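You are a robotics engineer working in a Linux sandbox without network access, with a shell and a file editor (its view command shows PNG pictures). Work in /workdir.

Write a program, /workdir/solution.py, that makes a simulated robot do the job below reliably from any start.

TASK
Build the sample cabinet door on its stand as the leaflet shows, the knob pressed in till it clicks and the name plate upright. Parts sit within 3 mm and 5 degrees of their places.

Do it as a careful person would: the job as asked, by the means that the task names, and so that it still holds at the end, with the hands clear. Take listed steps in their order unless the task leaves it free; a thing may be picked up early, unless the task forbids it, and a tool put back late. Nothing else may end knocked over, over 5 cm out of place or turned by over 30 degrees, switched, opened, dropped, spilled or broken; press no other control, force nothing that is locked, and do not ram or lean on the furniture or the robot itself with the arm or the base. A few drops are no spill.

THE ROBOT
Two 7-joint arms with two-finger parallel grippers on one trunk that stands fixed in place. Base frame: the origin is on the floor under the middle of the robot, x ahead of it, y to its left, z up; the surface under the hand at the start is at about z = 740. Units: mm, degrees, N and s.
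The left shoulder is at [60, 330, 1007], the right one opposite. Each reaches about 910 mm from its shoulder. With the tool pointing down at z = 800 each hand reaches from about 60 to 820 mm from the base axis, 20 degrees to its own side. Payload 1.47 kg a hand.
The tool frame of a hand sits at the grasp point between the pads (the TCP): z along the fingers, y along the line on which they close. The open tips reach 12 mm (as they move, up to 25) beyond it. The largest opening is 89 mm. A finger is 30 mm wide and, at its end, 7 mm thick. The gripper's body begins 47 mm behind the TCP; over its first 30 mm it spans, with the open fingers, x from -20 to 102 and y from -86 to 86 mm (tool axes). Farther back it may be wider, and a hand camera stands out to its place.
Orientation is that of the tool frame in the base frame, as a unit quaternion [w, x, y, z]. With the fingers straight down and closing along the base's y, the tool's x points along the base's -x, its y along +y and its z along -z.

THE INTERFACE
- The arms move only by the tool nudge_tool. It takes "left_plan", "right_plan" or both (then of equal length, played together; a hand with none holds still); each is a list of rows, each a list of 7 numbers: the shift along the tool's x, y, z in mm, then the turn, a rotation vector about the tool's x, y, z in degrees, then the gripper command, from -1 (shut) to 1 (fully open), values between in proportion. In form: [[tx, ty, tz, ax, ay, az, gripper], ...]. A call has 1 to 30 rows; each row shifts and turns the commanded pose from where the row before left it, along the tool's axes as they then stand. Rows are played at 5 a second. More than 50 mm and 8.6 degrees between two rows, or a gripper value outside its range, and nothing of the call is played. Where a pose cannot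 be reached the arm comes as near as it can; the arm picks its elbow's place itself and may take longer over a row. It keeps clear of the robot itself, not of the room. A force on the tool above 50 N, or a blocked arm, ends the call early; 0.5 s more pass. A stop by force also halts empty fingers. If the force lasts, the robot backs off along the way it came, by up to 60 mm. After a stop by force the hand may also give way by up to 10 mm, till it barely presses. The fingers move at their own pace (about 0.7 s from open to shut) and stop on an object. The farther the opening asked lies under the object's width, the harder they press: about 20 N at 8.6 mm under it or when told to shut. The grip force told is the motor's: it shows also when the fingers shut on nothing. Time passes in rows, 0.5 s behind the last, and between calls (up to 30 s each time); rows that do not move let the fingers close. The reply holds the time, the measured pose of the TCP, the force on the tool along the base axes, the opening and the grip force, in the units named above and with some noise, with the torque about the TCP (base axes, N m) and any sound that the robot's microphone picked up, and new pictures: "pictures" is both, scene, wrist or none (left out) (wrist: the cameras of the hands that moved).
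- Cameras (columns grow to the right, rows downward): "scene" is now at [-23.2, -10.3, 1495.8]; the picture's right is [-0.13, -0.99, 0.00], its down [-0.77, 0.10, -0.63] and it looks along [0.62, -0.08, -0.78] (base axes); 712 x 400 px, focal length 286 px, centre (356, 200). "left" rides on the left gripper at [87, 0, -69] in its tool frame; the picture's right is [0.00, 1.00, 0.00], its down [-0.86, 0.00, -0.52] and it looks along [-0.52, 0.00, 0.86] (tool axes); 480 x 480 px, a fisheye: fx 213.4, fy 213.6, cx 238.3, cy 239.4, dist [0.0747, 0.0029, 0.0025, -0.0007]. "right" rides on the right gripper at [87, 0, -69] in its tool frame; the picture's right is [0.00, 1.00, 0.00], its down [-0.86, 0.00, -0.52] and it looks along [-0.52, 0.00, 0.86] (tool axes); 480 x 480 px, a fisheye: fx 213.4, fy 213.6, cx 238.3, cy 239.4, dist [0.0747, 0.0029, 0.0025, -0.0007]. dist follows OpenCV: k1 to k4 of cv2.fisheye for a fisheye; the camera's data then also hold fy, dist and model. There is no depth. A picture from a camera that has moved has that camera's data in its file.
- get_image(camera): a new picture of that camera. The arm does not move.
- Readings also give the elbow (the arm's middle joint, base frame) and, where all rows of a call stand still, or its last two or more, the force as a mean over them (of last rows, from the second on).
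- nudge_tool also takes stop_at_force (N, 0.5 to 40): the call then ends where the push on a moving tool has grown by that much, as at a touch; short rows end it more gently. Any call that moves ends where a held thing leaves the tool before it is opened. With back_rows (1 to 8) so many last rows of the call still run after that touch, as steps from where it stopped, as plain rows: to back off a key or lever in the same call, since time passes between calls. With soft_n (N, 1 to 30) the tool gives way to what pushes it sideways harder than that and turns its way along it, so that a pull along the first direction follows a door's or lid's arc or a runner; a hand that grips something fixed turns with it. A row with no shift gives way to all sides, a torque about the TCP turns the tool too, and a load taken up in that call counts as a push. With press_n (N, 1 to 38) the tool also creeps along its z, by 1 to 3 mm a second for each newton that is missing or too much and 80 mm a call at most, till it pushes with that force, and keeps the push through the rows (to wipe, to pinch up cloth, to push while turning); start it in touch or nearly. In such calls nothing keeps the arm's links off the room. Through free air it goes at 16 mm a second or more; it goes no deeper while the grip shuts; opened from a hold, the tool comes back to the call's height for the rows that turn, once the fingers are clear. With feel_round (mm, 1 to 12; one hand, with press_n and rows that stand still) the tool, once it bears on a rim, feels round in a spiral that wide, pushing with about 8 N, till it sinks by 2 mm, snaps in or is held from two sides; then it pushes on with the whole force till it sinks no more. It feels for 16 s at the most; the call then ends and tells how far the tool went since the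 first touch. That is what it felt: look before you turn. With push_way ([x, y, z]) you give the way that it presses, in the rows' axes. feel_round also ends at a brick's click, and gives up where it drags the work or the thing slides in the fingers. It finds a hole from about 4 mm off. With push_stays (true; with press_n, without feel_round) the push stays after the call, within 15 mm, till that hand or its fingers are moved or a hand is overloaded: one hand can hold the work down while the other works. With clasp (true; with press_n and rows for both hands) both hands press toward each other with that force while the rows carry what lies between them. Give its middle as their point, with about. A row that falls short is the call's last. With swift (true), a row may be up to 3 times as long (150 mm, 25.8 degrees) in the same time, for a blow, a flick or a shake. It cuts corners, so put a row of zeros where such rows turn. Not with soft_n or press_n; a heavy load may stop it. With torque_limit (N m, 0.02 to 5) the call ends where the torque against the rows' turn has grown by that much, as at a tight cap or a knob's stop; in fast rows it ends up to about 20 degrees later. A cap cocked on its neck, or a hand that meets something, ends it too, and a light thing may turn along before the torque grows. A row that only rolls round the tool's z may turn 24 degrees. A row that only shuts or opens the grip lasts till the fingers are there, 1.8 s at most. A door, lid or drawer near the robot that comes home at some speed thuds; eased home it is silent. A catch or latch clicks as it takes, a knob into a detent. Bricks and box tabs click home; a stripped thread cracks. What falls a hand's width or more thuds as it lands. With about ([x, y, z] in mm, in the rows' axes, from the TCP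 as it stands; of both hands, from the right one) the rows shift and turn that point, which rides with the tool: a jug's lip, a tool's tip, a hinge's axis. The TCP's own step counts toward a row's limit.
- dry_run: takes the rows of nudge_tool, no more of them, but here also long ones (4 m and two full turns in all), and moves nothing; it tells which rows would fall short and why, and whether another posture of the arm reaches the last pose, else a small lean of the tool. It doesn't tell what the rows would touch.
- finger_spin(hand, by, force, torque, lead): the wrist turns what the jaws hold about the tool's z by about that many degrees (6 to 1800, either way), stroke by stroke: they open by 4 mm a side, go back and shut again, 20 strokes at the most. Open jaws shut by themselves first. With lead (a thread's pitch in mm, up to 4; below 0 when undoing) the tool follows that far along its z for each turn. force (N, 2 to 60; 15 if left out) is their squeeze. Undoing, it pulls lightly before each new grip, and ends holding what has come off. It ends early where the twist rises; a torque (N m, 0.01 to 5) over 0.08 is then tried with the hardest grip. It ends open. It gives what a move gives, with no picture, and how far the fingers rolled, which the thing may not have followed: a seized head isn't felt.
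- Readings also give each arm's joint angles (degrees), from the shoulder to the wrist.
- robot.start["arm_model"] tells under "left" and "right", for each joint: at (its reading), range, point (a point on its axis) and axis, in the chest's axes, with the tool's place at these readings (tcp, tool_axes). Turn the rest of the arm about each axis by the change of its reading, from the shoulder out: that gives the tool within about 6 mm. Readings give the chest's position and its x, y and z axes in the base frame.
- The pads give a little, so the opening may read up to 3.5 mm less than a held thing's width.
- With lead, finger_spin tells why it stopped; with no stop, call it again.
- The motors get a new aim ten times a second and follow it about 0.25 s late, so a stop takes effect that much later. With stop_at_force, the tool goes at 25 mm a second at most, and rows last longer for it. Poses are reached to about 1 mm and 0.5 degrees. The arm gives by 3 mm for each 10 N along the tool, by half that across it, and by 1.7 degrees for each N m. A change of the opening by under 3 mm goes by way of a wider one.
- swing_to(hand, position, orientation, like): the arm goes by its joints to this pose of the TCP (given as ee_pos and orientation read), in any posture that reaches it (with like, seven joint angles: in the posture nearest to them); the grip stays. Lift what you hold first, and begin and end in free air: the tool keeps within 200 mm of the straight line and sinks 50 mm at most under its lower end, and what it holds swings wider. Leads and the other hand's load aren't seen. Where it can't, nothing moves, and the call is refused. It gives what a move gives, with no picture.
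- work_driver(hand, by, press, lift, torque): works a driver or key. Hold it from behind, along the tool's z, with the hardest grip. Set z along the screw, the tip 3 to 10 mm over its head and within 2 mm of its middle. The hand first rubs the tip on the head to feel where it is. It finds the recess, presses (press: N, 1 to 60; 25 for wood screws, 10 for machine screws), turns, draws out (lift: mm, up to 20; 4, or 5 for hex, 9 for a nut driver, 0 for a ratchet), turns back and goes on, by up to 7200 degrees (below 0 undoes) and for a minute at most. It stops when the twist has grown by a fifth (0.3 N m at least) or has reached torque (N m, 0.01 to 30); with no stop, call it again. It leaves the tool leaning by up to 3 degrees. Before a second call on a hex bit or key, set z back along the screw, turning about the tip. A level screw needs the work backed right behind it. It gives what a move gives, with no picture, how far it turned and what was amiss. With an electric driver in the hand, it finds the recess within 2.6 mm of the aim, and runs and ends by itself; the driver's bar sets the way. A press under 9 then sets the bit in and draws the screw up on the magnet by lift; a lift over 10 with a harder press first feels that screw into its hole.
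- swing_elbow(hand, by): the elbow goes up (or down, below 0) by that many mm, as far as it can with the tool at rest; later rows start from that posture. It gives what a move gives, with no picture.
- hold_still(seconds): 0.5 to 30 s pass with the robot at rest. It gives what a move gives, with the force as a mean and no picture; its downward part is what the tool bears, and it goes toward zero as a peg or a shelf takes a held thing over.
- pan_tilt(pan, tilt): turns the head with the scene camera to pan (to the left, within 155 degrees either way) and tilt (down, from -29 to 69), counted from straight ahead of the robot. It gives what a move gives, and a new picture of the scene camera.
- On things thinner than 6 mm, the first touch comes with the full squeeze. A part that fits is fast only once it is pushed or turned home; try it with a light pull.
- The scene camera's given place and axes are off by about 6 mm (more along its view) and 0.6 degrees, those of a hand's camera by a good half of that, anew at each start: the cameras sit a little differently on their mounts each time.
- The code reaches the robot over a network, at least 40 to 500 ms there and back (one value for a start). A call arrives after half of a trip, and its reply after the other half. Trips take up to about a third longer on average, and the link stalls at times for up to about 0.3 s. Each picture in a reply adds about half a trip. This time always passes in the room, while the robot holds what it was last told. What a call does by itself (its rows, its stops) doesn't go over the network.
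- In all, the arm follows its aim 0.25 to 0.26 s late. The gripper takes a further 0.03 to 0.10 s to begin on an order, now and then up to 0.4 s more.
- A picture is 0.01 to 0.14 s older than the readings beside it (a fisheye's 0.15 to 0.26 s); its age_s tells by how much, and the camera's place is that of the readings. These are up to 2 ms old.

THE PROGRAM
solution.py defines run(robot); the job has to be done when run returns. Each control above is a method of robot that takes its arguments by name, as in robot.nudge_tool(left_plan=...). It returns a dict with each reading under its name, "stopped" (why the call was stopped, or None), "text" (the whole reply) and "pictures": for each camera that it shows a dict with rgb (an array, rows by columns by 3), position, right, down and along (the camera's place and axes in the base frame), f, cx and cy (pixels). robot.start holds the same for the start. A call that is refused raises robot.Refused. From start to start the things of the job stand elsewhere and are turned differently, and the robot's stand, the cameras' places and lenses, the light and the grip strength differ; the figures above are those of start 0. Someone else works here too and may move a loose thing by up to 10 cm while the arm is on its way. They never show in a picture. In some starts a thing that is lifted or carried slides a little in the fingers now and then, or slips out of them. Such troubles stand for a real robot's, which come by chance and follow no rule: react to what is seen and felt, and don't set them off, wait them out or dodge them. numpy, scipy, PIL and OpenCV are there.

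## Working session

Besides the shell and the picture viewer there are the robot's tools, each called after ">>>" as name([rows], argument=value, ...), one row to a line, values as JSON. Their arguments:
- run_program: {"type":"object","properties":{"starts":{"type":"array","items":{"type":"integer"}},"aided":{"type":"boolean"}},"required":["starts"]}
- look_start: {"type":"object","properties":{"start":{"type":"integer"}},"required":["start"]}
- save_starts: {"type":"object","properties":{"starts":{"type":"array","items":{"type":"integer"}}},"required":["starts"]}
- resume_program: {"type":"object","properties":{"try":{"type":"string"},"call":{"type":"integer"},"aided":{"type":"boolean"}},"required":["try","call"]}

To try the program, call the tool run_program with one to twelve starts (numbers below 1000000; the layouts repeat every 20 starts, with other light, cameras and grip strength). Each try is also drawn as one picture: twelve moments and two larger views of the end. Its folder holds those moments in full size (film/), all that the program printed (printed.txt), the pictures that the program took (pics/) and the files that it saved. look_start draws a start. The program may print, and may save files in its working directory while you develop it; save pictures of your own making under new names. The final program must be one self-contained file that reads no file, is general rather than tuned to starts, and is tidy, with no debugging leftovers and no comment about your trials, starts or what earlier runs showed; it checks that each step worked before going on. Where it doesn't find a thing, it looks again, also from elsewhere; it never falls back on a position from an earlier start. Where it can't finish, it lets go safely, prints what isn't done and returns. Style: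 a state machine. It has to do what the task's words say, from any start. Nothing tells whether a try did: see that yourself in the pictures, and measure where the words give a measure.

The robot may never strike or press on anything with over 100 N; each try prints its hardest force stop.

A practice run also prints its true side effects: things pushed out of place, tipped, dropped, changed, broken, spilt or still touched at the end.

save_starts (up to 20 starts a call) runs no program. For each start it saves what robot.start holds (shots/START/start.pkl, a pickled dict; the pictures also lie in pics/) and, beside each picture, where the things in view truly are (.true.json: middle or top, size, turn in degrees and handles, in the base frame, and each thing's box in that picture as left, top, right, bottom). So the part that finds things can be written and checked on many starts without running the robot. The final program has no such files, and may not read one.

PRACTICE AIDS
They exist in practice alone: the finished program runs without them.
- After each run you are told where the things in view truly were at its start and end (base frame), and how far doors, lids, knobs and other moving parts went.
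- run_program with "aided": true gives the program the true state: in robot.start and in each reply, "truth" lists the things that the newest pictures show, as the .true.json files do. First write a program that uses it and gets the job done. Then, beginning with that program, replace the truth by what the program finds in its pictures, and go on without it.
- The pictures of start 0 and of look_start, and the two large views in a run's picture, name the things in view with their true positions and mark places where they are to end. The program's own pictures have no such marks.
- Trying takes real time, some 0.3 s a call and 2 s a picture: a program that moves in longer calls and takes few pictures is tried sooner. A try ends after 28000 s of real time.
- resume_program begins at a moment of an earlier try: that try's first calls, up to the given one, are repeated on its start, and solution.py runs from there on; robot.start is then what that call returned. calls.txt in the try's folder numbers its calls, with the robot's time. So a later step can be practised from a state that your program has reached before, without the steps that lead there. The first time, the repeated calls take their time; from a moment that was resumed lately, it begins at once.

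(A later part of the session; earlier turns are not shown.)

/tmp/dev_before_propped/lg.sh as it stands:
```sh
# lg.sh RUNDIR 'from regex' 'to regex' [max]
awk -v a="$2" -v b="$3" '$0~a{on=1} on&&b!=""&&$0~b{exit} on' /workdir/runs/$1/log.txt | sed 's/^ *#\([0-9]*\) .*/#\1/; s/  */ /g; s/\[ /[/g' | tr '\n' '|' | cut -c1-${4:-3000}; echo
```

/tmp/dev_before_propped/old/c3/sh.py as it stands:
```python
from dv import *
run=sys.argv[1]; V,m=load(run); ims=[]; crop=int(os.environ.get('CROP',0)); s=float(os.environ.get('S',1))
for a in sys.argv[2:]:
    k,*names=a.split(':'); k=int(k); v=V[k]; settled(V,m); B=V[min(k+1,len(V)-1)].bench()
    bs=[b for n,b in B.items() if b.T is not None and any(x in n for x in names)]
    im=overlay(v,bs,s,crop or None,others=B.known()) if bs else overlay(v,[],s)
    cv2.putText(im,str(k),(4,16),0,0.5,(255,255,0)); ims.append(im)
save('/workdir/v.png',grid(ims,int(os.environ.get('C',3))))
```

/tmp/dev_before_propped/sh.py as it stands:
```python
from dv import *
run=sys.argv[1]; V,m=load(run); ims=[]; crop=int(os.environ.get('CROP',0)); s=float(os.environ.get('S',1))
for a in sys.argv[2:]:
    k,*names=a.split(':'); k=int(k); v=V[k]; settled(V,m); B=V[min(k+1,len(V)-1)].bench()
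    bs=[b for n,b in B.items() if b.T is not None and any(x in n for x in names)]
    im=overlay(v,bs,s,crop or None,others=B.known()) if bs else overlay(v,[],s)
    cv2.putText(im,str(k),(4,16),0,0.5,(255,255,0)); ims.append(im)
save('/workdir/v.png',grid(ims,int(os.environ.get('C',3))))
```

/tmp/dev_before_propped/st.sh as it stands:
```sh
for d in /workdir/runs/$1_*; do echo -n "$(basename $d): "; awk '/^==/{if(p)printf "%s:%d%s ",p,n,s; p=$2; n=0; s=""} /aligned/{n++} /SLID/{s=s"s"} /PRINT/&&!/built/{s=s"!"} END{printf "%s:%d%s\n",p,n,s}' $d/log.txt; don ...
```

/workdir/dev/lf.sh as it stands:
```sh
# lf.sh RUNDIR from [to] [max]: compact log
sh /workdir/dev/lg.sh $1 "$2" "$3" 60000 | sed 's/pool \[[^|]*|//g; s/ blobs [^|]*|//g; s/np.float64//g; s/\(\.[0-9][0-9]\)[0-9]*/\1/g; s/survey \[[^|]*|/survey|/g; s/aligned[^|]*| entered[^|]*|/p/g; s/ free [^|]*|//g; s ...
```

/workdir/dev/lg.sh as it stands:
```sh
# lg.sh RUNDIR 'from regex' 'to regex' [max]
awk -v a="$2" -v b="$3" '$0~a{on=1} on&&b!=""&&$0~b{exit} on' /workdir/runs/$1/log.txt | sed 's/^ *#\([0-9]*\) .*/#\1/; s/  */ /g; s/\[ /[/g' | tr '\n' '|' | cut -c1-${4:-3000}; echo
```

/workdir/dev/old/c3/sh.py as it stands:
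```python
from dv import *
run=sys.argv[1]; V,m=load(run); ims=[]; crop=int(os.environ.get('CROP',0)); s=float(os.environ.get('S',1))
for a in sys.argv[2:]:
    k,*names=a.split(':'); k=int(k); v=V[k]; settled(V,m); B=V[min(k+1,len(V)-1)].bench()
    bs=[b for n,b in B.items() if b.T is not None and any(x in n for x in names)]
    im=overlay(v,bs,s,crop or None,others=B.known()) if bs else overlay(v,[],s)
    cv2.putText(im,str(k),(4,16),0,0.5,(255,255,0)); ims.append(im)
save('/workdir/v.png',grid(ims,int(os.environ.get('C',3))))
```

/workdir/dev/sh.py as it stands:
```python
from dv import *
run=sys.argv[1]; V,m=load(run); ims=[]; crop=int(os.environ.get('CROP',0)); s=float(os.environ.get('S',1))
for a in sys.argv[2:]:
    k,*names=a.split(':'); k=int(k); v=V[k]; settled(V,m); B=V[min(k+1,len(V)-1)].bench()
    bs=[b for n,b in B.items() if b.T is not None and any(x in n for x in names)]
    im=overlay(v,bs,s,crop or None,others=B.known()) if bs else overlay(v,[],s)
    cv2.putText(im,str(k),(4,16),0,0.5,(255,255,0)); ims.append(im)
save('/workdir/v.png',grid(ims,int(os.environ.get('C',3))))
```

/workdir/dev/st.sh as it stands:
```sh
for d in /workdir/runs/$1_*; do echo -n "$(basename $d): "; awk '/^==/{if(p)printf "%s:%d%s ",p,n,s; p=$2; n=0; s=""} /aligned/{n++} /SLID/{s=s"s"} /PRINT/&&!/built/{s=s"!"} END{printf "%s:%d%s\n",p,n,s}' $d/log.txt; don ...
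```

>>> run_program(starts=[120,121,122,123,124,125,126,127,128,129,130,109])

```text
start 120: the program ran to its end; ended at 697 s after 483 calls; force stops 0; side effects: none; picture: runs/043_start120/film.png
truly, at the start (base frame, mm): sample stand middle [575.0, -127.0, 756.0], turned -87.0 degrees; plain stile middle [635.0, 47.0, 854.0], turned -94.0 degrees; drilled stile middle [587.0, 117.0, 854.0], turned -94.0 degrees; door rail middle [469.0, -364.0, 759.0], turned 89.0 degrees; door rail middle [444.0, -54.0, 759.0], turned -96.0 degrees; door panel middle [651.0, -362.0, 814.0], turned -88.0 degrees; crown moulding middle [371.0, -55.0, 751.0], turned 96.0 degrees; name plate middle [576.0, -365.0, 773.0], turned -88.0 degrees; square knob middle [698.0, 2.0, 758.0], turned 64.0 degrees; stile holder middle [579.0, 84.0, 755.0], turned -94.0 degrees; panel holder middle [616.0, -363.0, 754.0], turned -88.0 degrees; slate strip middle [576.0, 237.0, 746.0], turned -87.0 degrees; amber strip middle [626.0, 237.0, 746.0], turned -94.0 degrees
truly, at the end (base frame, mm): sample stand middle [575.0, -127.0, 756.0], turned -87.0 degrees; plain stile middle [581.0, -50.0, 856.0], turned -87.0 degrees; drilled stile middle [588.0, -202.0, 856.0], turned -88.0 degrees; door rail middle [585.0, -126.0, 791.0], turned 93.0 degrees; door rail middle [585.0, -126.0, 943.0], turned -87.0 degrees; door panel middle [585.0, -125.0, 867.0], turned -87.0 degrees; crown moulding middle [585.0, -127.0, 964.0], turned 93.0 degrees; name plate middle [533.0, -129.0, 775.0], turned -87.0 degrees; square knob middle [571.0, -208.0, 917.0], turned -88.0 degrees
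The door is built.

start 121: the program ran to its end; ended at 1151 s after 598 calls; force stops 0; side effects: none; picture: runs/043_start121/film.png
truly, at the start (base frame, mm): sample stand middle [348.0, 147.0, 756.0], turned -98.0 degrees; plain stile middle [595.0, 36.0, 854.0], turned -102.0 degrees; drilled stile middle [556.0, 111.0, 854.0], turned -102.0 degrees; door rail middle [300.0, -314.0, 759.0], turned 0.0 degrees; door rail middle [390.0, -75.0, 759.0], turned -92.0 degrees; door panel middle [578.0, -307.0, 814.0], turned -108.0 degrees; crown moulding middle [295.0, -149.0, 751.0], turned -95.0 degrees; name plate middle [507.0, -284.0, 773.0], turned -108.0 degrees; square knob middle [512.0, -92.0, 758.0], turned 103.0 degrees; slate strip middle [476.0, 237.0, 746.0], turned -87.0 degrees; amber strip middle [526.0, 237.0, 746.0], turned -94.0 degrees; pearl strip middle [576.0, 237.0, 746.0], turned -88.0 degrees; panel holder middle [545.0, -296.0, 754.0], turned -108.0 degrees; stile holder middle [545.0, 80.0, 755.0], turned -102.0 degrees; black strip middle [491.0, 377.0, 746.0], turned -88.0 degrees; copper strip middle [551.0, 377.0, 746.0], turned -89.0 degrees
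truly, at the end (base frame, mm): sample stand middle [348.0, 147.0, 756.0], turned -98.0 degrees; plain stile middle [368.0, 221.0, 856.0], turned -98.0 degrees; drilled stile middle [348.0, 70.0, 856.0], turned -98.0 degrees; door rail middle [358.0, 145.0, 791.0], turned -97.0 degrees; door rail middle [438.0, 129.0, 749.0], turned -106.0 degrees; door panel middle [358.0, 147.0, 867.0], turned -97.0 degrees; crown moulding middle [295.0, -149.0, 751.0], turned -95.0 degrees; name plate middle [507.0, -284.0, 773.0], turned -108.0 degrees; square knob middle [512.0, -92.0, 758.0], turned 103.0 degrees; wick cup middle [516.0, -486.0, 769.0], turned -90.0 degrees; black strip middle [491.0, 377.0, 746.0], turned -88.0 degrees
upper rail: the left hand lost its load
upper rail: no grasp serves
upper rail: no grasp serves
upper rail: no grasp serves
upper rail: no grasp serves
upper rail: no grasp serves
upper rail: no grasp serves
upper rail: no grasp serves
upper rail: no grasp serves
Not done: upper rail, crown, knob, name plate

start 122: the program ran to its end; ended at 707 s after 451 calls; force stops 0; side effects: none; picture: runs/043_start122/film.png
truly, at the start (base frame, mm): sample stand middle [498.0, -82.0, 756.0], turned -91.0 degrees; plain stile middle [578.0, 124.0, 854.0], turned -96.0 degrees; drilled stile middle [532.0, 195.0, 854.0], turned -96.0 degrees; door rail middle [362.0, -290.0, 759.0], turned -84.0 degrees; door rail middle [351.0, -45.0, 759.0], turned -75.0 degrees; door panel middle [524.0, -297.0, 814.0], turned -84.0 degrees; crown moulding middle [276.0, -142.0, 751.0], turned -92.0 degrees; name plate middle [450.0, -305.0, 773.0], turned -84.0 degrees; square knob middle [397.0, 183.0, 758.0], turned 136.0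 degrees; stile holder middle [523.0, 163.0, 755.0], turned -96.0 degrees; panel holder middle [489.0, -300.0, 754.0], turned -84.0 degrees; slate strip middle [476.0, 287.0, 746.0], turned -87.0 degrees; amber strip middle [526.0, 287.0, 746.0], turned -94.0 degrees; pearl strip middle [576.0, 287.0, 746.0], turned -88.0 degrees; square stone tile middle [641.0, 287.0, 746.0], turned -96.0 degrees; wick cup middle [516.0, -436.0, 769.0], turned -90.0 degrees
truly, at the end (base frame, mm): sample stand middle [498.0, -82.0, 756.0], turned -91.0 degrees; plain stile middle [509.0, -6.0, 856.0], turned -91.0 degrees; drilled stile middle [506.0, -158.0, 856.0], turned -92.0 degrees; door rail middle [508.0, -81.0, 791.0], turned -91.0 degrees; door rail middle [508.0, -81.0, 943.0], turned -91.0 degrees; door panel middle [508.0, -81.0, 867.0], turned -91.0 degrees; crown moulding middle [508.0, -82.0, 964.0], turned -92.0 degrees; name plate middle [455.0, -81.0, 775.0], turned -91.0 degrees; square knob middle [489.0, -162.0, 917.0], turned -92.0 degrees; wick cup middle [516.0, -436.0, 769.0], turned -90.0 degrees; black strip middle [491.0, 427.0, 746.0], turned -88.0 degrees; wick cup middle [516.0, -518.0, 769.0], turned -90.0 degrees
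The door is built.

start 123: the program ran to its end; ended at 662 s after 461 calls; force stops 0; side effects: none; picture: runs/043_start123/film.png
truly, at the start (base frame, mm): sample stand middle [479.0, -129.0, 756.0], turned -99.0 degrees; plain stile middle [603.0, 66.0, 854.0], turned -91.0 degrees; drilled stile middle [552.0, 133.0, 854.0], turned -91.0 degrees; door rail middle [289.0, 45.0, 759.0], turned 103.0 degrees; door rail middle [365.0, -83.0, 759.0], turned -88.0 degrees; door panel middle [488.0, -356.0, 814.0], turned -96.0 degrees; crown moulding middle [274.0, -172.0, 751.0], turned 106.0 degrees; name plate middle [413.0, -349.0, 773.0], turned -96.0 degrees; square knob middle [392.0, 49.0, 758.0], turned -84.0 degrees; slate strip middle [476.0, 237.0, 746.0], turned -87.0 degrees; panel holder middle [453.0, -353.0, 754.0], turned -96.0 degrees; stile holder middle [546.0, 100.0, 755.0], turned -91.0 degrees; basil pot middle [621.0, -486.0, 791.0], turned -90.0 degrees; amber strip middle [526.0, 237.0, 746.0], turned -94.0 degrees; wick cup middle [516.0, -486.0, 769.0], turned -90.0 degrees; pearl strip middle [576.0, 237.0, 746.0], turned -88.0 degrees
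truly, at the end (base frame, mm): sample stand middle [479.0, -129.0, 756.0], turned -99.0 degrees; plain stile middle [501.0, -55.0, 856.0], turned -99.0 degrees; drilled stile middle [477.0, -206.0, 856.0], turned -99.0 degrees; door rail middle [489.0, -130.0, 791.0], turned 81.0 degrees; door rail middle [489.0, -130.0, 943.0], turned -99.0 degrees; door panel middle [489.0, -130.0, 867.0], turned -99.0 degrees; crown moulding middle [489.0, -130.0, 965.0], turned 81.0 degrees; name plate middle [438.0, -122.0, 775.0], turned -99.0 degrees; square knob middle [459.0, -208.0, 917.0], turned 102.0 degrees; panel holder middle [453.0, -353.0, 754.0], turned -96.0 degrees; wick cup middle [516.0, -486.0, 769.0], turned -90.0 degrees; black strip middle [491.0, 377.0, 746.0], turned -88.0 degrees
The door is built.

start 124: the program ran to its end; ended at 1208 s after 676 calls; force stops 0; side effects: none; picture: runs/043_start124/film.png
truly, at the start (base frame, mm): sample stand middle [531.0, -161.0, 756.0], turned -91.0 degrees; plain stile middle [625.0, 30.0, 854.0], turned -85.0 degrees; drilled stile middle [567.0, 91.0, 854.0], turned -85.0 degrees; door rail middle [420.0, 72.0, 759.0], turned 99.0 degrees; door rail middle [409.0, -130.0, 759.0], turned -95.0 degrees; door panel middle [527.0, -399.0, 814.0], turned -92.0 degrees; crown moulding middle [336.0, -300.0, 751.0], turned -89.0 degrees; name plate middle [452.0, -396.0, 773.0], turned -92.0 degrees; square knob middle [428.0, -262.0, 758.0], turned -160.0 degrees; stile holder middle [565.0, 58.0, 755.0], turned -85.0 degrees; slate strip middle [526.0, 187.0, 746.0], turned -87.0 degrees; amber strip middle [576.0, 187.0, 746.0], turned -94.0 degrees; pearl strip middle [626.0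, 187.0, 746.0], turned -88.0 degrees; panel holder middle [492.0, -397.0, 754.0], turned -92.0 degrees; square stone tile middle [691.0, 187.0, 746.0], turned -96.0 degrees; black strip middle [541.0, 327.0, 746.0], turned -88.0 degrees
truly, at the end (base frame, mm): sample stand middle [531.0, -161.0, 756.0], turned -91.0 degrees; plain stile middle [543.0, -85.0, 856.0], turned -91.0 degrees; drilled stile middle [540.0, -237.0, 856.0], turned -91.0 degrees; door rail middle [541.0, -161.0, 943.0], turned 89.0 degrees; door rail middle [542.0, -161.0, 791.0], turned 89.0 degrees; door panel middle [542.0, -160.0, 867.0], turned -91.0 degrees; crown moulding middle [542.0, -162.0, 964.0], turned -91.0 degrees; name plate middle [490.0, -160.0, 775.0], turned -91.0 degrees; square knob middle [523.0, -242.0, 917.0], turned 89.0 degrees; panel holder middle [492.0, -397.0, 754.0], turned -92.0 degrees
upper rail: the part is not where it was
upper rail: the fingers met something
upper rail: the fingers met something
The door is built.

start 125: the program ran to its end; ended at 694 s after 498 calls; force stops 0; side effects: none; picture: runs/043_start125/film.png
truly, at the start (base frame, mm): sample stand middle [525.0, -122.0, 756.0], turned 100.0 degrees; plain stile middle [558.0, 87.0, 854.0], turned -90.0 degrees; drilled stile middle [505.0, 153.0, 854.0], turned -90.0 degrees; door rail middle [333.0, -301.0, 759.0], turned 77.0 degrees; door rail middle [367.0, -105.0, 759.0], turned -93.0 degrees; door panel middle [594.0, -350.0, 814.0], turned -78.0 degrees; crown moulding middle [261.0, -116.0, 751.0], turned -92.0 degrees; name plate middle [520.0, -366.0, 773.0], turned -78.0 degrees; square knob middle [361.0, -2.0, 758.0], turned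 -137.0 degrees; stile holder middle [500.0, 120.0, 755.0], turned -90.0 degrees; panel holder middle [559.0, -357.0, 754.0], turned -78.0 degrees; slate strip middle [476.0, 237.0, 746.0], turned -87.0 degrees; amber strip middle [526.0, 237.0, 746.0], turned -94.0 degrees; wick cup middle [516.0, -486.0, 769.0], turned -90.0 degrees; pearl strip middle [576.0, 237.0, 746.0], turned -88.0 degrees; basil pot middle [621.0, -486.0, 791.0], turned -90.0 degrees
truly, at the end (base frame, mm): sample stand middle [525.0, -122.0, 756.0], turned 100.0 degrees; plain stile middle [528.0, -199.0, 856.0], turned 100.0 degrees; drilled stile middle [502.0, -49.0, 856.0], turned 100.0 degrees; door rail middle [515.0, -123.0, 791.0], turned 100.0 degrees; door rail middle [515.0, -124.0, 943.0], turned -80.0 degrees; door panel middle [515.0, -123.0, 867.0], turned -80.0 degrees; crown moulding middle [516.0, -123.0, 964.0], turned -80.0 degrees; name plate middle [567.0, -114.0, 775.0], turned 99.0 degrees; square knob middle [518.0, -41.0, 917.0], turned 100.0 degrees; wick cup middle [516.0, -486.0, 769.0], turned -90.0 degrees; black strip middle [491.0, 377.0, 746.0], turned -88.0 degrees
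The door is built.

start 126: the program ran to its end; ended at 720 s after 477 calls; force stops 0; side effects: none; picture: runs/043_start126/film.png
truly, at the start (base frame, mm): 
truly, at the end (base frame, mm): sample stand middle [531.0, -37.0, 756.0], turned -94.0 degrees; plain stile middle [546.0, 39.0, 856.0], turned -94.0 degrees; drilled stile middle [535.0, -114.0, 856.0], turned -94.0 degrees; door rail middle [541.0, -37.0, 791.0], turned 86.0 degrees; door rail middle [541.0, -37.0, 943.0], turned -94.0 degrees; door panel middle [541.0, -38.0, 867.0], turned -94.0 degrees; crown moulding middle [541.0, -38.0, 964.0], turned -94.0 degrees; name plate middle [489.0, -34.0, 775.0], turned -94.0 degrees; square knob middle [517.0, -117.0, 917.0], turned -116.0 degrees
The door is built.

start 127: the program ran to its end; ended at 825 s after 495 calls; force stops 0; side effects: none; picture: runs/043_start127/film.png
truly, at the start (base frame, mm): sample stand middle [541.0, -93.0, 756.0], turned 91.0 degrees; plain stile middle [641.0, 99.0, 854.0], turned -100.0 degrees; drilled stile middle [601.0, 173.0, 854.0], turned -100.0 degrees; door rail middle [379.0, 170.0, 759.0], turned -171.0 degrees; door rail middle [423.0, -32.0, 759.0], turned -87.0 degrees; door panel middle [465.0, -307.0, 814.0], turned -87.0 degrees; crown moulding middle [291.0, -146.0, 751.0], turned -85.0 degrees; name plate middle [390.0, -311.0, 773.0], turned -87.0 degrees; square knob middle [333.0, 88.0, 758.0], turned 120.0 degrees; stile holder middle [590.0, 141.0, 755.0], turned -100.0 degrees; slate strip middle [526.0, 287.0, 746.0], turned -87.0 degrees; amber strip middle [576.0, 287.0, 746.0], turned -94.0 degrees; pearl strip middle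 [626.0, 287.0, 746.0], turned -88.0 degrees; panel holder middle [430.0, -309.0, 754.0], turned -87.0 degrees; black strip middle [541.0, 427.0, 746.0], turned -88.0 degrees; square stone tile middle [691.0, 287.0, 746.0], turned -96.0 degrees
truly, at the end (base frame, mm): sample stand middle [541.0, -93.0, 756.0], turned 91.0 degrees; plain stile middle [532.0, -169.0, 856.0], turned 91.0 degrees; drilled stile middle [530.0, -16.0, 856.0], turned 91.0 degrees; door rail middle [531.0, -93.0, 791.0], turned -89.0 degrees; door rail middle [531.0, -93.0, 943.0], turned -89.0 degrees; door panel middle [531.0, -93.0, 867.0], turned -89.0 degrees; crown moulding middle [531.0, -92.0, 964.0], turned -89.0 degrees; name plate middle [583.0, -92.0, 775.0], turned 91.0 degrees; square knob middle [547.0, -11.0, 917.0], turned -91.0 degrees; panel holder middle [430.0, -309.0, 754.0], turned -87.0 degrees
knob: the stand has been moved
knob: the stand has been moved
The door is built.

start 128: the program ran to its end; ended at 1442 s after 916 calls; force stops 0; side effects: none; picture: runs/043_start128/film.png
truly, at the start (base frame, mm): sample stand middle [523.0, -32.0, 756.0], turned -91.0 degrees; plain stile middle [562.0, 146.0, 854.0], turned -103.0 degrees; drilled stile middle [525.0, 222.0, 854.0], turned -103.0 degrees; door rail middle [412.0, -265.0, 759.0], turned 8.0 degrees; door rail middle [411.0, 1.0, 759.0], turned -91.0 degrees; door panel middle [597.0, -268.0, 814.0], turned -91.0 degrees; crown moulding middle [314.0, -49.0, 751.0], turned 77.0 degrees; name plate middle [522.0, -267.0, 773.0], turned -91.0 degrees; square knob middle [664.0, -44.0, 758.0], turned -9.0 degrees; stile holder middle [513.0, 191.0, 755.0], turned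 -103.0 degrees; panel holder middle [562.0, -267.0, 754.0], turned -91.0 degrees; slate strip middle [526.0, 337.0, 746.0], turned -87.0 degrees; amber strip middle [576.0, 337.0, 746.0], turned -94.0 degrees; wick cup middle [566.0, -386.0, 769.0], turned -90.0 degrees; pearl strip middle [626.0, 337.0, 746.0], turned -88.0 degrees; basil pot middle [671.0, -386.0, 791.0], turned -90.0 degrees
truly, at the end (base frame, mm): sample stand middle [523.0, -32.0, 756.0], turned -91.0 degrees; plain stile middle [534.0, 44.0, 856.0], turned -90.0 degrees; drilled stile middle [532.0, -109.0, 856.0], turned -91.0 degrees; door rail middle [533.0, -32.0, 791.0], turned -91.0 degrees; door rail middle [533.0, -32.0, 943.0], turned -91.0 degrees; door panel middle [533.0, -33.0, 867.0], turned -91.0 degrees; crown moulding middle [533.0, -33.0, 964.0], turned 89.0 degrees; name plate middle [315.0, -47.0, 775.0], turned 145.0 degrees; square knob middle [515.0, -113.0, 917.0], turned 89.0 degrees
lower rail: the right hand lost its load
name plate: the right hand lost its load
Not done: name plate

start 129: the program ran to its end; ended at 1656 s after 911 calls; force stops 0; side effects: none; picture: runs/043_start129/film.png
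truly, at the start (base frame, mm): sample stand middle [539.0, -229.0, 756.0], turned 90.0 degrees; plain stile middle [650.0, -36.0, 854.0], turned -98.0 degrees; drilled stile middle [607.0, 38.0, 854.0], turned -98.0 degrees; door rail middle [433.0, -436.0, 759.0], turned -85.0 degrees; door rail middle [426.0, -145.0, 759.0], turned -92.0 degrees; door panel middle [616.0, -463.0, 814.0], turned -97.0 degrees; crown moulding middle [345.0, -243.0, 751.0], turned -97.0 degrees; name plate middle [542.0, -454.0, 773.0], turned -97.0 degrees; square knob middle [656.0, -182.0, 758.0], turned 88.0 degrees; panel holder middle [581.0, -459.0, 754.0], turned -97.0 degrees; wick cup middle [566.0, -586.0, 769.0], turned -90.0 degrees; slate strip middle [526.0, 137.0, 746.0], turned -87.0 degrees; stile holder middle [597.0, 6.0, 755.0], turned -98.0 degrees; basil pot middle [671.0, -586.0, 791.0], turned -90.0 degrees; amber strip middle [576.0, 137.0, 746.0], turned -94.0 degrees; wick cup middle [566.0, -668.0, 769.0], turned -90.0 degrees
truly, at the end (base frame, mm): sample stand middle [539.0, -229.0, 756.0], turned 91.0 degrees; plain stile middle [530.0, -305.0, 856.0], turned 91.0 degrees; drilled stile middle [528.0, -153.0, 856.0], turned 90.0 degrees; door rail middle [528.0, -229.0, 791.0], turned -89.0 degrees; door rail middle [529.0, -229.0, 943.0], turned -89.0 degrees; door panel middle [529.0, -229.0, 867.0], turned -90.0 degrees; crown moulding middle [529.0, -229.0, 964.0], turned -90.0 degrees; square knob middle [545.0, -148.0, 917.0], turned 90.0 degrees
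knob: the right hand lost its load
knob: the part does not go in
knob: the right hand lost its load
knob: the part is not where it was
knob: the fingers met something
knob: the part is not where it seemed to be
The door is built.

start 130: the program ran to its end; ended at 928 s after 542 calls; force stops 0; side effects: none; picture: runs/043_start130/film.png
truly, at the start (base frame, mm): sample stand middle [469.0, -124.0, 756.0], turned -94.0 degrees; plain stile middle [534.0, 57.0, 854.0], turned -98.0 degrees; drilled stile middle [491.0, 129.0, 854.0], turned -98.0 degrees; door rail middle [414.0, -364.0, 759.0], turned -109.0 degrees; door rail middle [364.0, -96.0, 759.0], turned -96.0 degrees; door panel middle [584.0, -343.0, 814.0], turned -87.0 degrees; crown moulding middle [304.0, -155.0, 751.0], turned -88.0 degrees; name plate middle [509.0, -348.0, 773.0], turned -87.0 degrees; square knob middle [280.0, 37.0, 758.0], turned -29.0 degrees; stile holder middle [481.0, 97.0, 755.0], turned -98.0 degrees; slate strip middle [476.0, 237.0, 746.0], turned -87.0 degrees; amber strip middle [526.0, 237.0, 746.0], turned -94.0 degrees; pearl strip middle [576.0, 237.0, 746.0], turned -88.0 degrees; square stone tile middle [641.0, 237.0, 746.0], turned -96.0 degrees; black strip middle [491.0, 377.0, 746.0], turned -88.0 degrees; panel holder middle [549.0, -345.0, 754.0], turned -87.0 degrees
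truly, at the end (base frame, mm): sample stand middle [469.0, -124.0, 756.0], turned -94.0 degrees; plain stile middle [483.0, -48.0, 856.0], turned -93.0 degrees; drilled stile middle [474.0, -200.0, 856.0], turned -94.0 degrees; door rail middle [479.0, -124.0, 791.0], turned -94.0 degrees; door rail middle [479.0, -124.0, 943.0], turned -93.0 degrees; door panel middle [479.0, -124.0, 867.0], turned -94.0 degrees; crown moulding middle [479.0, -125.0, 964.0], turned -93.0 degrees; name plate middle [427.0, -122.0, 775.0], turned -94.0 degrees; square knob middle [457.0, -204.0, 917.0], turned 86.0 degrees; wick cup middle [516.0, -486.0, 769.0], turned -90.0 degrees; black strip middle [491.0, 377.0, 746.0], turned -88.0 degrees
The door is built.

start 109: the program ran to its end; ended at 787 s after 582 calls; force stops 0; side effects: none; picture: runs/043_start109/film.png
truly, at the start (base frame, mm): sample stand middle [539.0, -229.0, 756.0], turned 90.0 degrees; plain stile middle [650.0, -36.0, 854.0], turned -98.0 degrees; drilled stile middle [607.0, 37.0, 854.0], turned -98.0 degrees; door rail middle [433.0, -436.0, 759.0], turned -85.0 degrees; door rail middle [426.0, -145.0, 759.0], turned -92.0 degrees; door panel middle [616.0, -463.0, 814.0], turned -97.0 degrees; crown moulding middle [345.0, -243.0, 751.0], turned -97.0 degrees; name plate middle [542.0, -454.0, 773.0], turned -97.0 degrees; square knob middle [656.0, -182.0, 758.0], turned 88.0 degrees; stile holder middle [597.0, 5.0, 755.0], turned -98.0 degrees; slate strip middle [526.0, 137.0, 746.0], turned -87.0 degrees; amber strip middle [576.0, 137.0, 746.0], turned -94.0 degrees; pearl strip middle [626.0, 137.0, 746.0], turned -88.0 degrees; square stone tile middle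 [691.0, 137.0, 746.0], turned -96.0 degrees; black strip middle [541.0, 277.0, 746.0], turned -88.0 degrees; copper strip middle [601.0, 277.0, 746.0], turned -89.0 degrees
truly, at the end (base frame, mm): sample stand middle [539.0, -229.0, 756.0], turned 90.0 degrees; plain stile middle [530.0, -306.0, 856.0], turned 91.0 degrees; drilled stile middle [528.0, -153.0, 856.0], turned 90.0 degrees; door rail middle [529.0, -229.0, 791.0], turned -89.0 degrees; door rail middle [529.0, -230.0, 943.0], turned -89.0 degrees; door panel middle [529.0, -228.0, 867.0], turned -89.0 degrees; crown moulding middle [529.0, -229.0, 964.0], turned -89.0 degrees; square knob middle [545.0, -148.0, 917.0], turned 109.0 degrees
crown: the part is not seen in its seat
The door is built.
```

```bash
cd /workdir/dev; sh st.sh 043; sh lf.sh 043_start121 '== upper' '' 900; echo; sh lf.sh 043_start128 '== name' '' 9000 | sed 's/ sag [^|]*|//g; s/ held [^|]*|//g; s/ seen [^|]*|//g; s/ grip [^|]*|//g; s/\(#[0-9-#]*|\)\{2,\}//g; s/|==/\n==/g'
```

```text
043_start109: knob:0 plain:1ss drilled:2s lower:1 panel:1 upper:1 crown:14! knob:1 name:1s
043_start120: plain:8ss drilled:2 lower:1 panel:1 upper:1 crown:1 knob:1 name:1
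043_start121: plain:3 drilled:4 lower:1 panel:1 upper:0!!!!!!!!!!
043_start122: plain:1 drilled:1 lower:1 panel:1 upper:1 crown:1 knob:1 name:1s
043_start123: plain:1 drilled:2 lower:1 panel:1 upper:1 crown:4 knob:1 name:1
043_start124: plain:1 drilled:1 lower:1 panel:1 upper:0! upper:0! upper:0! upper:1 crown:1sssssss knob:1 name:1
043_start125: knob:0 plain:2s drilled:2 lower:1 panel:1 upper:1 crown:1 knob:1 name:1s
043_start126: plain:1 drilled:1 lower:1 panel:1 upper:1 crown:2 knob:3s name:1
043_start127: knob:0 plain:2 drilled:2s lower:1 panel:1 upper:1s crown:1s knob:1!! name:1ss
043_start128: plain:1 drilled:3 lower:0! lower:1 panel:1 upper:1 crown:1s knob:1 name:0! name:0 name:0 name:0 name:0 name:0 name:0 name:0 name:0!
043_start129: knob:0! plain:1s drilled:1s lower:1 panel:1 upper:1 crown:1 knob:20s! knob:0! knob:0! knob:0!! knob:3 name:1s
043_start130: plain:1 drilled:2sss lower:1 panel:1 upper:1 crown:1s knob:11 name:1s
== upper rail left 19 4.17 lean [0.3 0.3] 0.0 38 fence 2 t 427.7|#55| seen 1.37 0.09 0.87 94.3|#56| seen 0.25 0.02 0.88 110.76| grip 18.8 28.4| grip 18.8 27.9|#57-#58| held [-0.1 -0.1 0.1] [0.2 -0. 0.1] 0.78 71.79 71.79 | !swing|PRINT upper rail: the left hand lost its load|#59-#64|  leaning ((0.78), (106.00)) ((0.83), (118.58))| marks [-0.3 -0.8 -0.8 -0.3]|survey|#65-#68| marks [-0.4 -1.4 -1.4 -0.4]|PRINT upper rail: no grasp serves|#69-#74| marks [-0.3 -1.4 -1.4 -0.3]|PRINT upper rail: no grasp serves|#75-#80| marks [-0.4 -1. -1. -0.4]|PRINT upper rail: no grasp serves|#81-#87|  leaning ((0.63), (120.40)) ((0.74), (154.07))| marks [-0.2 -0.7 -0.7 -0.2]|survey|#88-#91| marks [-0.3 -1.1 -1.1 -0.3]|PRINT upper rail: no grasp serves|#92-#97| marks [-0.3 -0.9 -0.9 -0.3]|PRINT upper rail: no grasp serves|#98-#103| marks [-0.3 -1.1 -1.1 -0.3]|PRINT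 upper rail: no grasp serves|#104-#109| marks

sed: -e expression #1, char 101: Invalid range end
```

```bash
cd /workdir/dev; cat > lc.sh <<'E'
# lc.sh RUNDIR from to [max]: very compact log, one line per plan
sh /workdir/dev/lf.sh $1 "$2" "$3" 60000 | sed 's/ sag [^|]*|//g; s/ held [^|]*|//g; s/ seen [^|]*|//g; s/ grip [^|]*| grip/ grip/g; s/\(#[#0-9-]*\)|\(#[#0-9-]*|\)\{1,\}/\1..|/g; s/ fence [^|]*|/|/g; s/|==/\n==/g' | head -c ${4:-3000}
E
sh lc.sh 043_start128 '== name' '' 1800; export OMP_NUM_THREADS=1; S=2 CROP=420 C=4 python3 sh.py 43.121 65:upper 66:upper 67:upper 68:upper; cp ../v.png /tmp/a.png; grep -n "#" ../runs/043_start128/log.txt | sed -n '96,112p' | tr -s ' ' | tr '\n' ' '
```

```text
== name plate right 70 5.87 lean [20. 20.] 0.0 22|#90..| grip 70.1 27.9|#92-#93| !swing|PRINT name plate: the right hand lost its load|#94-#100|  leaning ((0.69), (34.39)) ((0.67), (66.30))| marks [-28.7 -30.3 -30.3 -28.7]|survey|#101-#104| marks [-26.9 -42.2 -42.2 -26.9]
== name plate right 50.23 11.73 lean [30. 30.] 0.0 0|#105..| grip 50.1 27.9|#107-#108..| marks [-31.5 -43.8 -43.8 -31.5]
== name plate right 5.43 9.98 lean [0.3 0.3] 3.57 0|#115..| grip 4.1 25.4|#117-#118..| marks [-25.8 -43.5 -43.5 -25.8]
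== name plate right 5.06 10.07 lean [0.3 0.3] 3.57 0|#125..| grip 4.0 25.5|#127-#128..| marks [-22.9 -44.5 -44.5 -22.9]
== name plate right 5.58 9.95 lean [0.3 0.3] 3.57 0|#135..| grip 4.0 25.6|#137-#138..| marks [-34.2 -43.6 -43.6 -34.2]
== name plate right 5.64 9.94 lean [0.3 0.3] 3.57 0|#145..| grip 3.8 25.7|#147-#148..| marks [-29.2 -43.6 -43.6 -29.2]
== name plate right 5.71 9.91 lean [0.3 0.3] 3.57 0|#155..| grip 3.8 25.4|#157-#158..| marks [-32.8 -41. -41. -32.8]
== name plate right 5.54 9.95 lean [0.3 0.3] 3.57 0|#165..| grip 4.0 25.2|#167-#168..| marks [-12.7 -44.1 -44.1 -12.7]
== name plate right 5.68 9.94 lean [0.3 0.3] 3.57 0|#175..| grip 4.0 25.0|#177-#178..|PRINT Not done: name plate|

247: #95 left 817.4 248: #96 left 822.9 249: #97 left 828.1 250: #98 right 839.4 251: #99 right 845.0 252: #100 right 850.3 258: #101 right 884.5 259: #102 right 888.8 260: #103 right 893.1 261: #104 right 897.4 264: #105 right 909.5 266: #106 right 916.8 271: #107 right 928.4 272: #108 scene 930.0 274: #109 right 935.4 275: #110 scene 937.0 277: #111 right 954.7 
```

View /tmp/a.png

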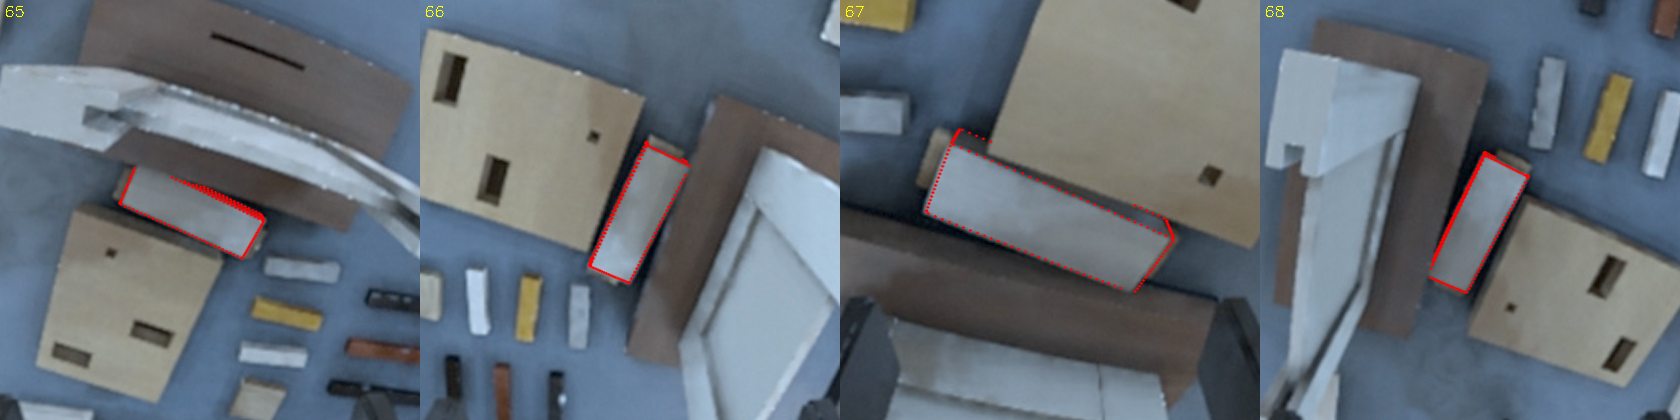

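```bash
cd /workdir/dev; sh lc.sh 043_start124 '== upper' '== crown' 1200; echo; sh lf.sh 043_start124 '== crown' '== knob' 1300; sh lf.sh 043_start127 '== crown' '== name' 9000 | sed 's/.*== knob/== knob/' | sed 's/ sag [^|]*|//g'; sh lf.sh 043_start109 '== crown' '== knob' 1500;  sh lc.sh 043_start129 '== knob' '== plain' 600; sh lc.sh 043_start129 '== crown' '== name' 9000 | tail -n +2 | sed 's/ \[[-0-9., ]*,[-0-9., ]*\]//g; s/ aligned / a/g; s/ pushed / p/g'
```

```text
== upper rail left 19 12.35 lean [30. 30.] 0.0 38|#57| unseen 0.18 82.48|PRINT upper rail: the part is not where it was|#58-#63|  leaning ((0.55), (25.26)) ((0.83), (71.54))| marks [-0.3 0. 0. -0.3]|survey| marks [0. 0. 0. 0.]
== upper rail left 38 15.24 lean [46.7 49.9] 0 0|#64| touch [-0.4, 0.2, 1.3] [-3.2 -0.6 4.1]|PRINT upper rail: the fingers met something|#65-#71|  leaning ((0.53), (33.29)) ((0.74), (83.01))| marks [-0.6 0. 0. -0.6]|survey| marks [0. 0. 0. 0.]
== upper rail left 38 27.31 lean [33.7 48.6] 0 0|#72| touch [1.4, 0.1, 0.1] [-5.6 -1. 10.7]|PRINT upper rail: the fingers met something|#73-#79|  leaning ((0.74), (245.92)) ((0.75), (254.41))| marks [35.8 0. 0. 35.8]|survey|#80-#83| marks [33.6 0. 0. 33.6]
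== upper rail left 19 18.26 lean [0.3 90. ] 0 0|#84..| grip 19.1 22.8|#86-#87..| grip 19.3 22.5|#92-#93..| door [0. 0.] -0.01 0.72 228.84|#96-#97| door [0. 0.1] -0.12 0.71 219.58| p on [-0.2 0.1 -0.4] [0.4, 0.3, -0.5]| pressed [0.2 2.9 -0.7] [0.6, 0.2, 11.4]|#98| sits 0.67 0.86 0.87 80.33|


== crown right 45 5.55 lean [0.3 0.3] 0.0 8 fence 2 t 1000.3|#99| seen 1.38 0.04 0.77 121.53|#100| seen 0.37 0.03 0.67 93.98| grip 44.9 22.6| grip 44.9 22.5|#101-#102| held [0.5 1.2 1.7] [-0.2 -0. 0.1] 0.89 67.21 107.26 SLID| held [0.5 0.9 1.2] [-0.2 -0.3 0. ] 0.86 92.58 92.58 |#103-#104| held [0. 1.1 -0.1] [-0.3 -0.1 0.1] 0.83 67.16 94.1 SLID| held [0. 1.1 -0. ] [-0.3 -0. 0.1] 0.83 78.1 94.14 SLID| held [-0. 1.1 -0. ] [-0.3 0. 0.1] 0.83 78.08 94.16 SLID|#105| door [0.3 0.4] 0.01 0.68 416.92|#106-#107| held [-0.2 1. 0.3] [-0.3 0.4 0.2] 0.85 84.11 98.59 SLID| held [0. 1.1 -0.3] [-0.3 -0.3 0.1] 0.86 69.24 106.58 SLID| held [-0. 1. 0.3] [-0.3 0.3 0.2] 0.85 69.16 98.27 SLID| door [0. 0.] 0.0 0.68 416.92| p pressed [-0.3 2.2 -2.4] [-1.0, -1.0, 10.4]|#108| sits 2.68 0.58 0.89 121.61|

== knob left 26 14.82 lean [17. 90.] 0.0 10 fence 2 t 659.8|#76| seen 0.86 0.01 0.74 57.63|#77| seen 0.58 0.89 0.66 76.31| grip 26.0 28.0| grip 26.0 28.3|#78| held [-0.3 -0. -0.2] 0.62 [36, 35, 35]|#79| held [1.2 -0.1 0.9] 0.52 [29, 13, 28]| door [8.9 2.8] 0.95 0.52 436.71|PRINT knob: the stand has been moved|#80| held [-0.2 -0.1 -0.1] 0.53 [30, 18, 27]| door [-11.4 -0.9] -0.24 0.65 498.75|PRINT knob: the stand has been moved|#81| held [-0.1 -0. -0.1] 0.49 [28, 17, 26]| door [0.1 0.2] -0.04 0.63 479.86|#82| held [0.2 0. 0.2] 0.54 [23, 20, 18]| door [-0.2 -0.1] -0.01 0.59 493.11| aligned [0.8 -13.4 -0.1] [0.3, 0.1, -0.1]| ! nudge_tool 725.7 {'heard': 'snap'}| pushed [0.9 6.4 0.4] [0.5, -0.3, 1.4]|#83| sits 3.56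 0.67 0.79 36.07|

== crown right 45 2.84 lean [0.3 0.3] 0.0 8 fence 2 t 478.5|#64| seen 0.98 0.11 0.86 121.11|#65| seen 0.14 0.21 0.7 90.99| grip 45.0 27.5| grip 45.0 27.5|#66-#67| held [0.2 -0.2 0.7] [-0. -0.2 0.3] 0.86 81.53 81.53 |#68-#69| held [0.5 -0.4 1.1] [0.1 -0.2 0.3] 0.85 100.25 100.25 |#70| door [0.4 -0.7] 0.27 0.51 363.93|#71-#72| held [0.4 -0.4 3.3] [0. -0.4 0.3] 0.86 101.68 101.68 | door [0. 0.] 0.01 0.51 368.75| p p#73-#74| held [0.4 -0.2 3.1] [0.1 -0.2 0.3] 0.83 97.69 97.69 | p p p p p p#75-#76| held [0.5 -0.2 3.1] [0. -0.4 0.3] 0.81 94.71 94.71 | p p p p p p pressed [2.6 -0.3 -1.7] [-1.0, -0.7, 10.4]|#77| sits 4.63 0.34 0.93 121.38|PRINT crown: the part is not seen in its seat|#78-#79| sits 2.52 0.58 0.76 241.42|#80-#81|

== knob right 26 19.94 lean [30. 43.] 7.14 0|#15..| grip 25.7 25.5|#17| !swing|PRINT knob: the right hand lost its load|#18-#23|  leaning ((0.75), (45.32)) ((0.50), (14.50))|survey|#24-#25|foresee knob 10.47|

== knob right 26 10.48 lean [2. 15.] 0.0 10|#81..| grip 26.2 26.2|#83| REFUSED [-57.9 -15.8 107.8 138.6 21.1 39.5 97.7] [-32.6 14.1 71. 93.6 1.3 73.2 57.8] [19.3 -62.3 -21.7 134.4 -19.8 105.5 -116.7] [-57.9 -15.8 107.8 138.6 21.1 39.5 97.7]| REFUSED [-88.4 -16.1 107.9 91.5 32.1 80.7 37.6] [-7.4 44. 34.2 48.6 -18.4 106.8 18. ] [19.3 -62.4 -21.7 134.4 -19.8 105.5 -116.7] [-88.4 -16.1 107.9 91.5 32.1 80.7 37.6]| REFUSED [-146.5 -52.5 116.4 46.6 43.7 114.2 -8.7] [-14.8 44.8 51.3 71.5 -25.8 91.4 33. ] [19.3 -62.4 -21.7 134.4 -19.8 105.5 -116.7] [-146.5 -52.5 116.4 46.6 43.7 114.2 -8.7]|#84| door [-0.4 0.8] 0.33 0.72 465.65|#85| door [0.2 0.2] -0.02 0.74 490.41| a[-0.3 -13.6 0.5]| p[-0.2 -6.2 0.4]| p[0.1 -5.6 1. ]| a[-0.4 -12.6 0.4]| p[0.1 -6.4 0.9]| p[-0.3 -5.8 1.6]|#86| a[0.2 -12.6 2.1]| p[0.6 -5.9 3.3]| p[0.8 -5.2 3. ]| a[0.5 -12.6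 -0.6]| p[1. -6.6 0.5]| p[0.6 -5.5 0.6]| a[-0.4 -13.3 1.2]| p[-0. -6.2 1.7]| p[0.2 -5.6 1.3]| a[0.9 -13.4 1.8]| p[0.4 -6. 3.1]| p[0.3 -5.1 3.4]| a[-0.1 -12.6 -0.7]| p[-0.4 -6.4 -0.5]| p[-0.1 -5.5 -0.6]| a[-0. -13.4 3.7]| p[-0. -5.6 3.5]| p[-0. -4.7 4.4]|#87| a[1.4 -12.5 -0.4]| p[1.8 -6.4 0.4]| p[1.8 -5.6 0.5]| a[-1.3 -12.9 -0.5]| p[-0.9 -6.2 0.1]| p[-0.7 -5.4 0.7]| a[0.3 -13.4 4.1]| p[1. -5.8 3.5]| p[1.1 -4.9 4.1]| a[0.1 -13.2 -1.5]| p[0.3 -6.4 -2. ]| p[1. -5.9 -1.7]| a[-0.6 -12.9 2.7]| p[-1. -6.3 3.2]| p[-1.1 -5.5 2.9]| a[1.5 -13.1 2.5]| p[1. -5.9 3.4]| p[1.2 -4.9 3.6]|#88| a[-1. -12.9 -0.5]| p[-1. -6.2 -0.2]| p[-0.8 -5.5 -0.6]| a[0. -13.3 5. ]| p[-0.2 -5.2 5.1]| p[-0.3 -4.4 5.3]| a[2. -13.5 -1. ]| p[0.6 -6.3 -0.2]| p[0.8 -5.5 -0.3]| a[-1.6 -12.7 1.4]| p[-0.8 -6.1 1.3]| p[-1.6 -5.3 2. ]| a[0.8 -14.6 4.3]| p[0.8 -5.1 5.2]| p[0.6 -4.4 5.4]| a[-0.5 -13.2 -1.6]| p[-0.2 -6. -1.5]| p[-0.6 -5.6 -1.3]|PRINT knob: the part does not go in|#89..
== knob right 26 9.29 lean [2. 15.] 0.0 10|#92..| grip 25.9 25.9|#94| !swing|PRINT knob: the right hand lost its load|#95-#101|  leaning ((0.49), (13.59)) ((0.50), (15.59))|survey|#102-#103
== knob left 41.14 10.35 lean [0.3 0.3] 0.0 0|#104| unseen 0.29 34.89|PRINT knob: the part is not where it was|#105-#106
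== knob right 26 11.82 lean [2. 15.] 0.0 10|#107| touch [0.8 1.4 5.7]|PRINT knob: the fingers met something|#108-#109|PRINT knob: the part is not where it seemed to be|#110-#116|  leaning ((0.43), (4.87)) ((0.49), (12.59))|survey|#117-#118
== knob left 26 24.1 lean [2. 90.] 0.0 10|#119..| grip 25.8 26.0|#121..| door [0.1 2.5] -0.06 0.57 330.9|#123| door [0.8 2.4] -1.44 0.42 447.89| a[0.9 -13.7 1.2]| p[0.8 -7.7 0.7]| p[1. -7.2 0.6]| a[0.7 -13. 0.3]| p[1.1 -7.5 -0.2]| p[0.5 -7.2 -0.3]|#124| a[0. -13.4 1. ]| p[-0.5 -7.6 0.7]| ! nudge_tool 1543.4 {'heard': 'snap'}| p[-0.8 2.9 0.7]|#125| sits 2.65 1.8 0.72 38.37|
```

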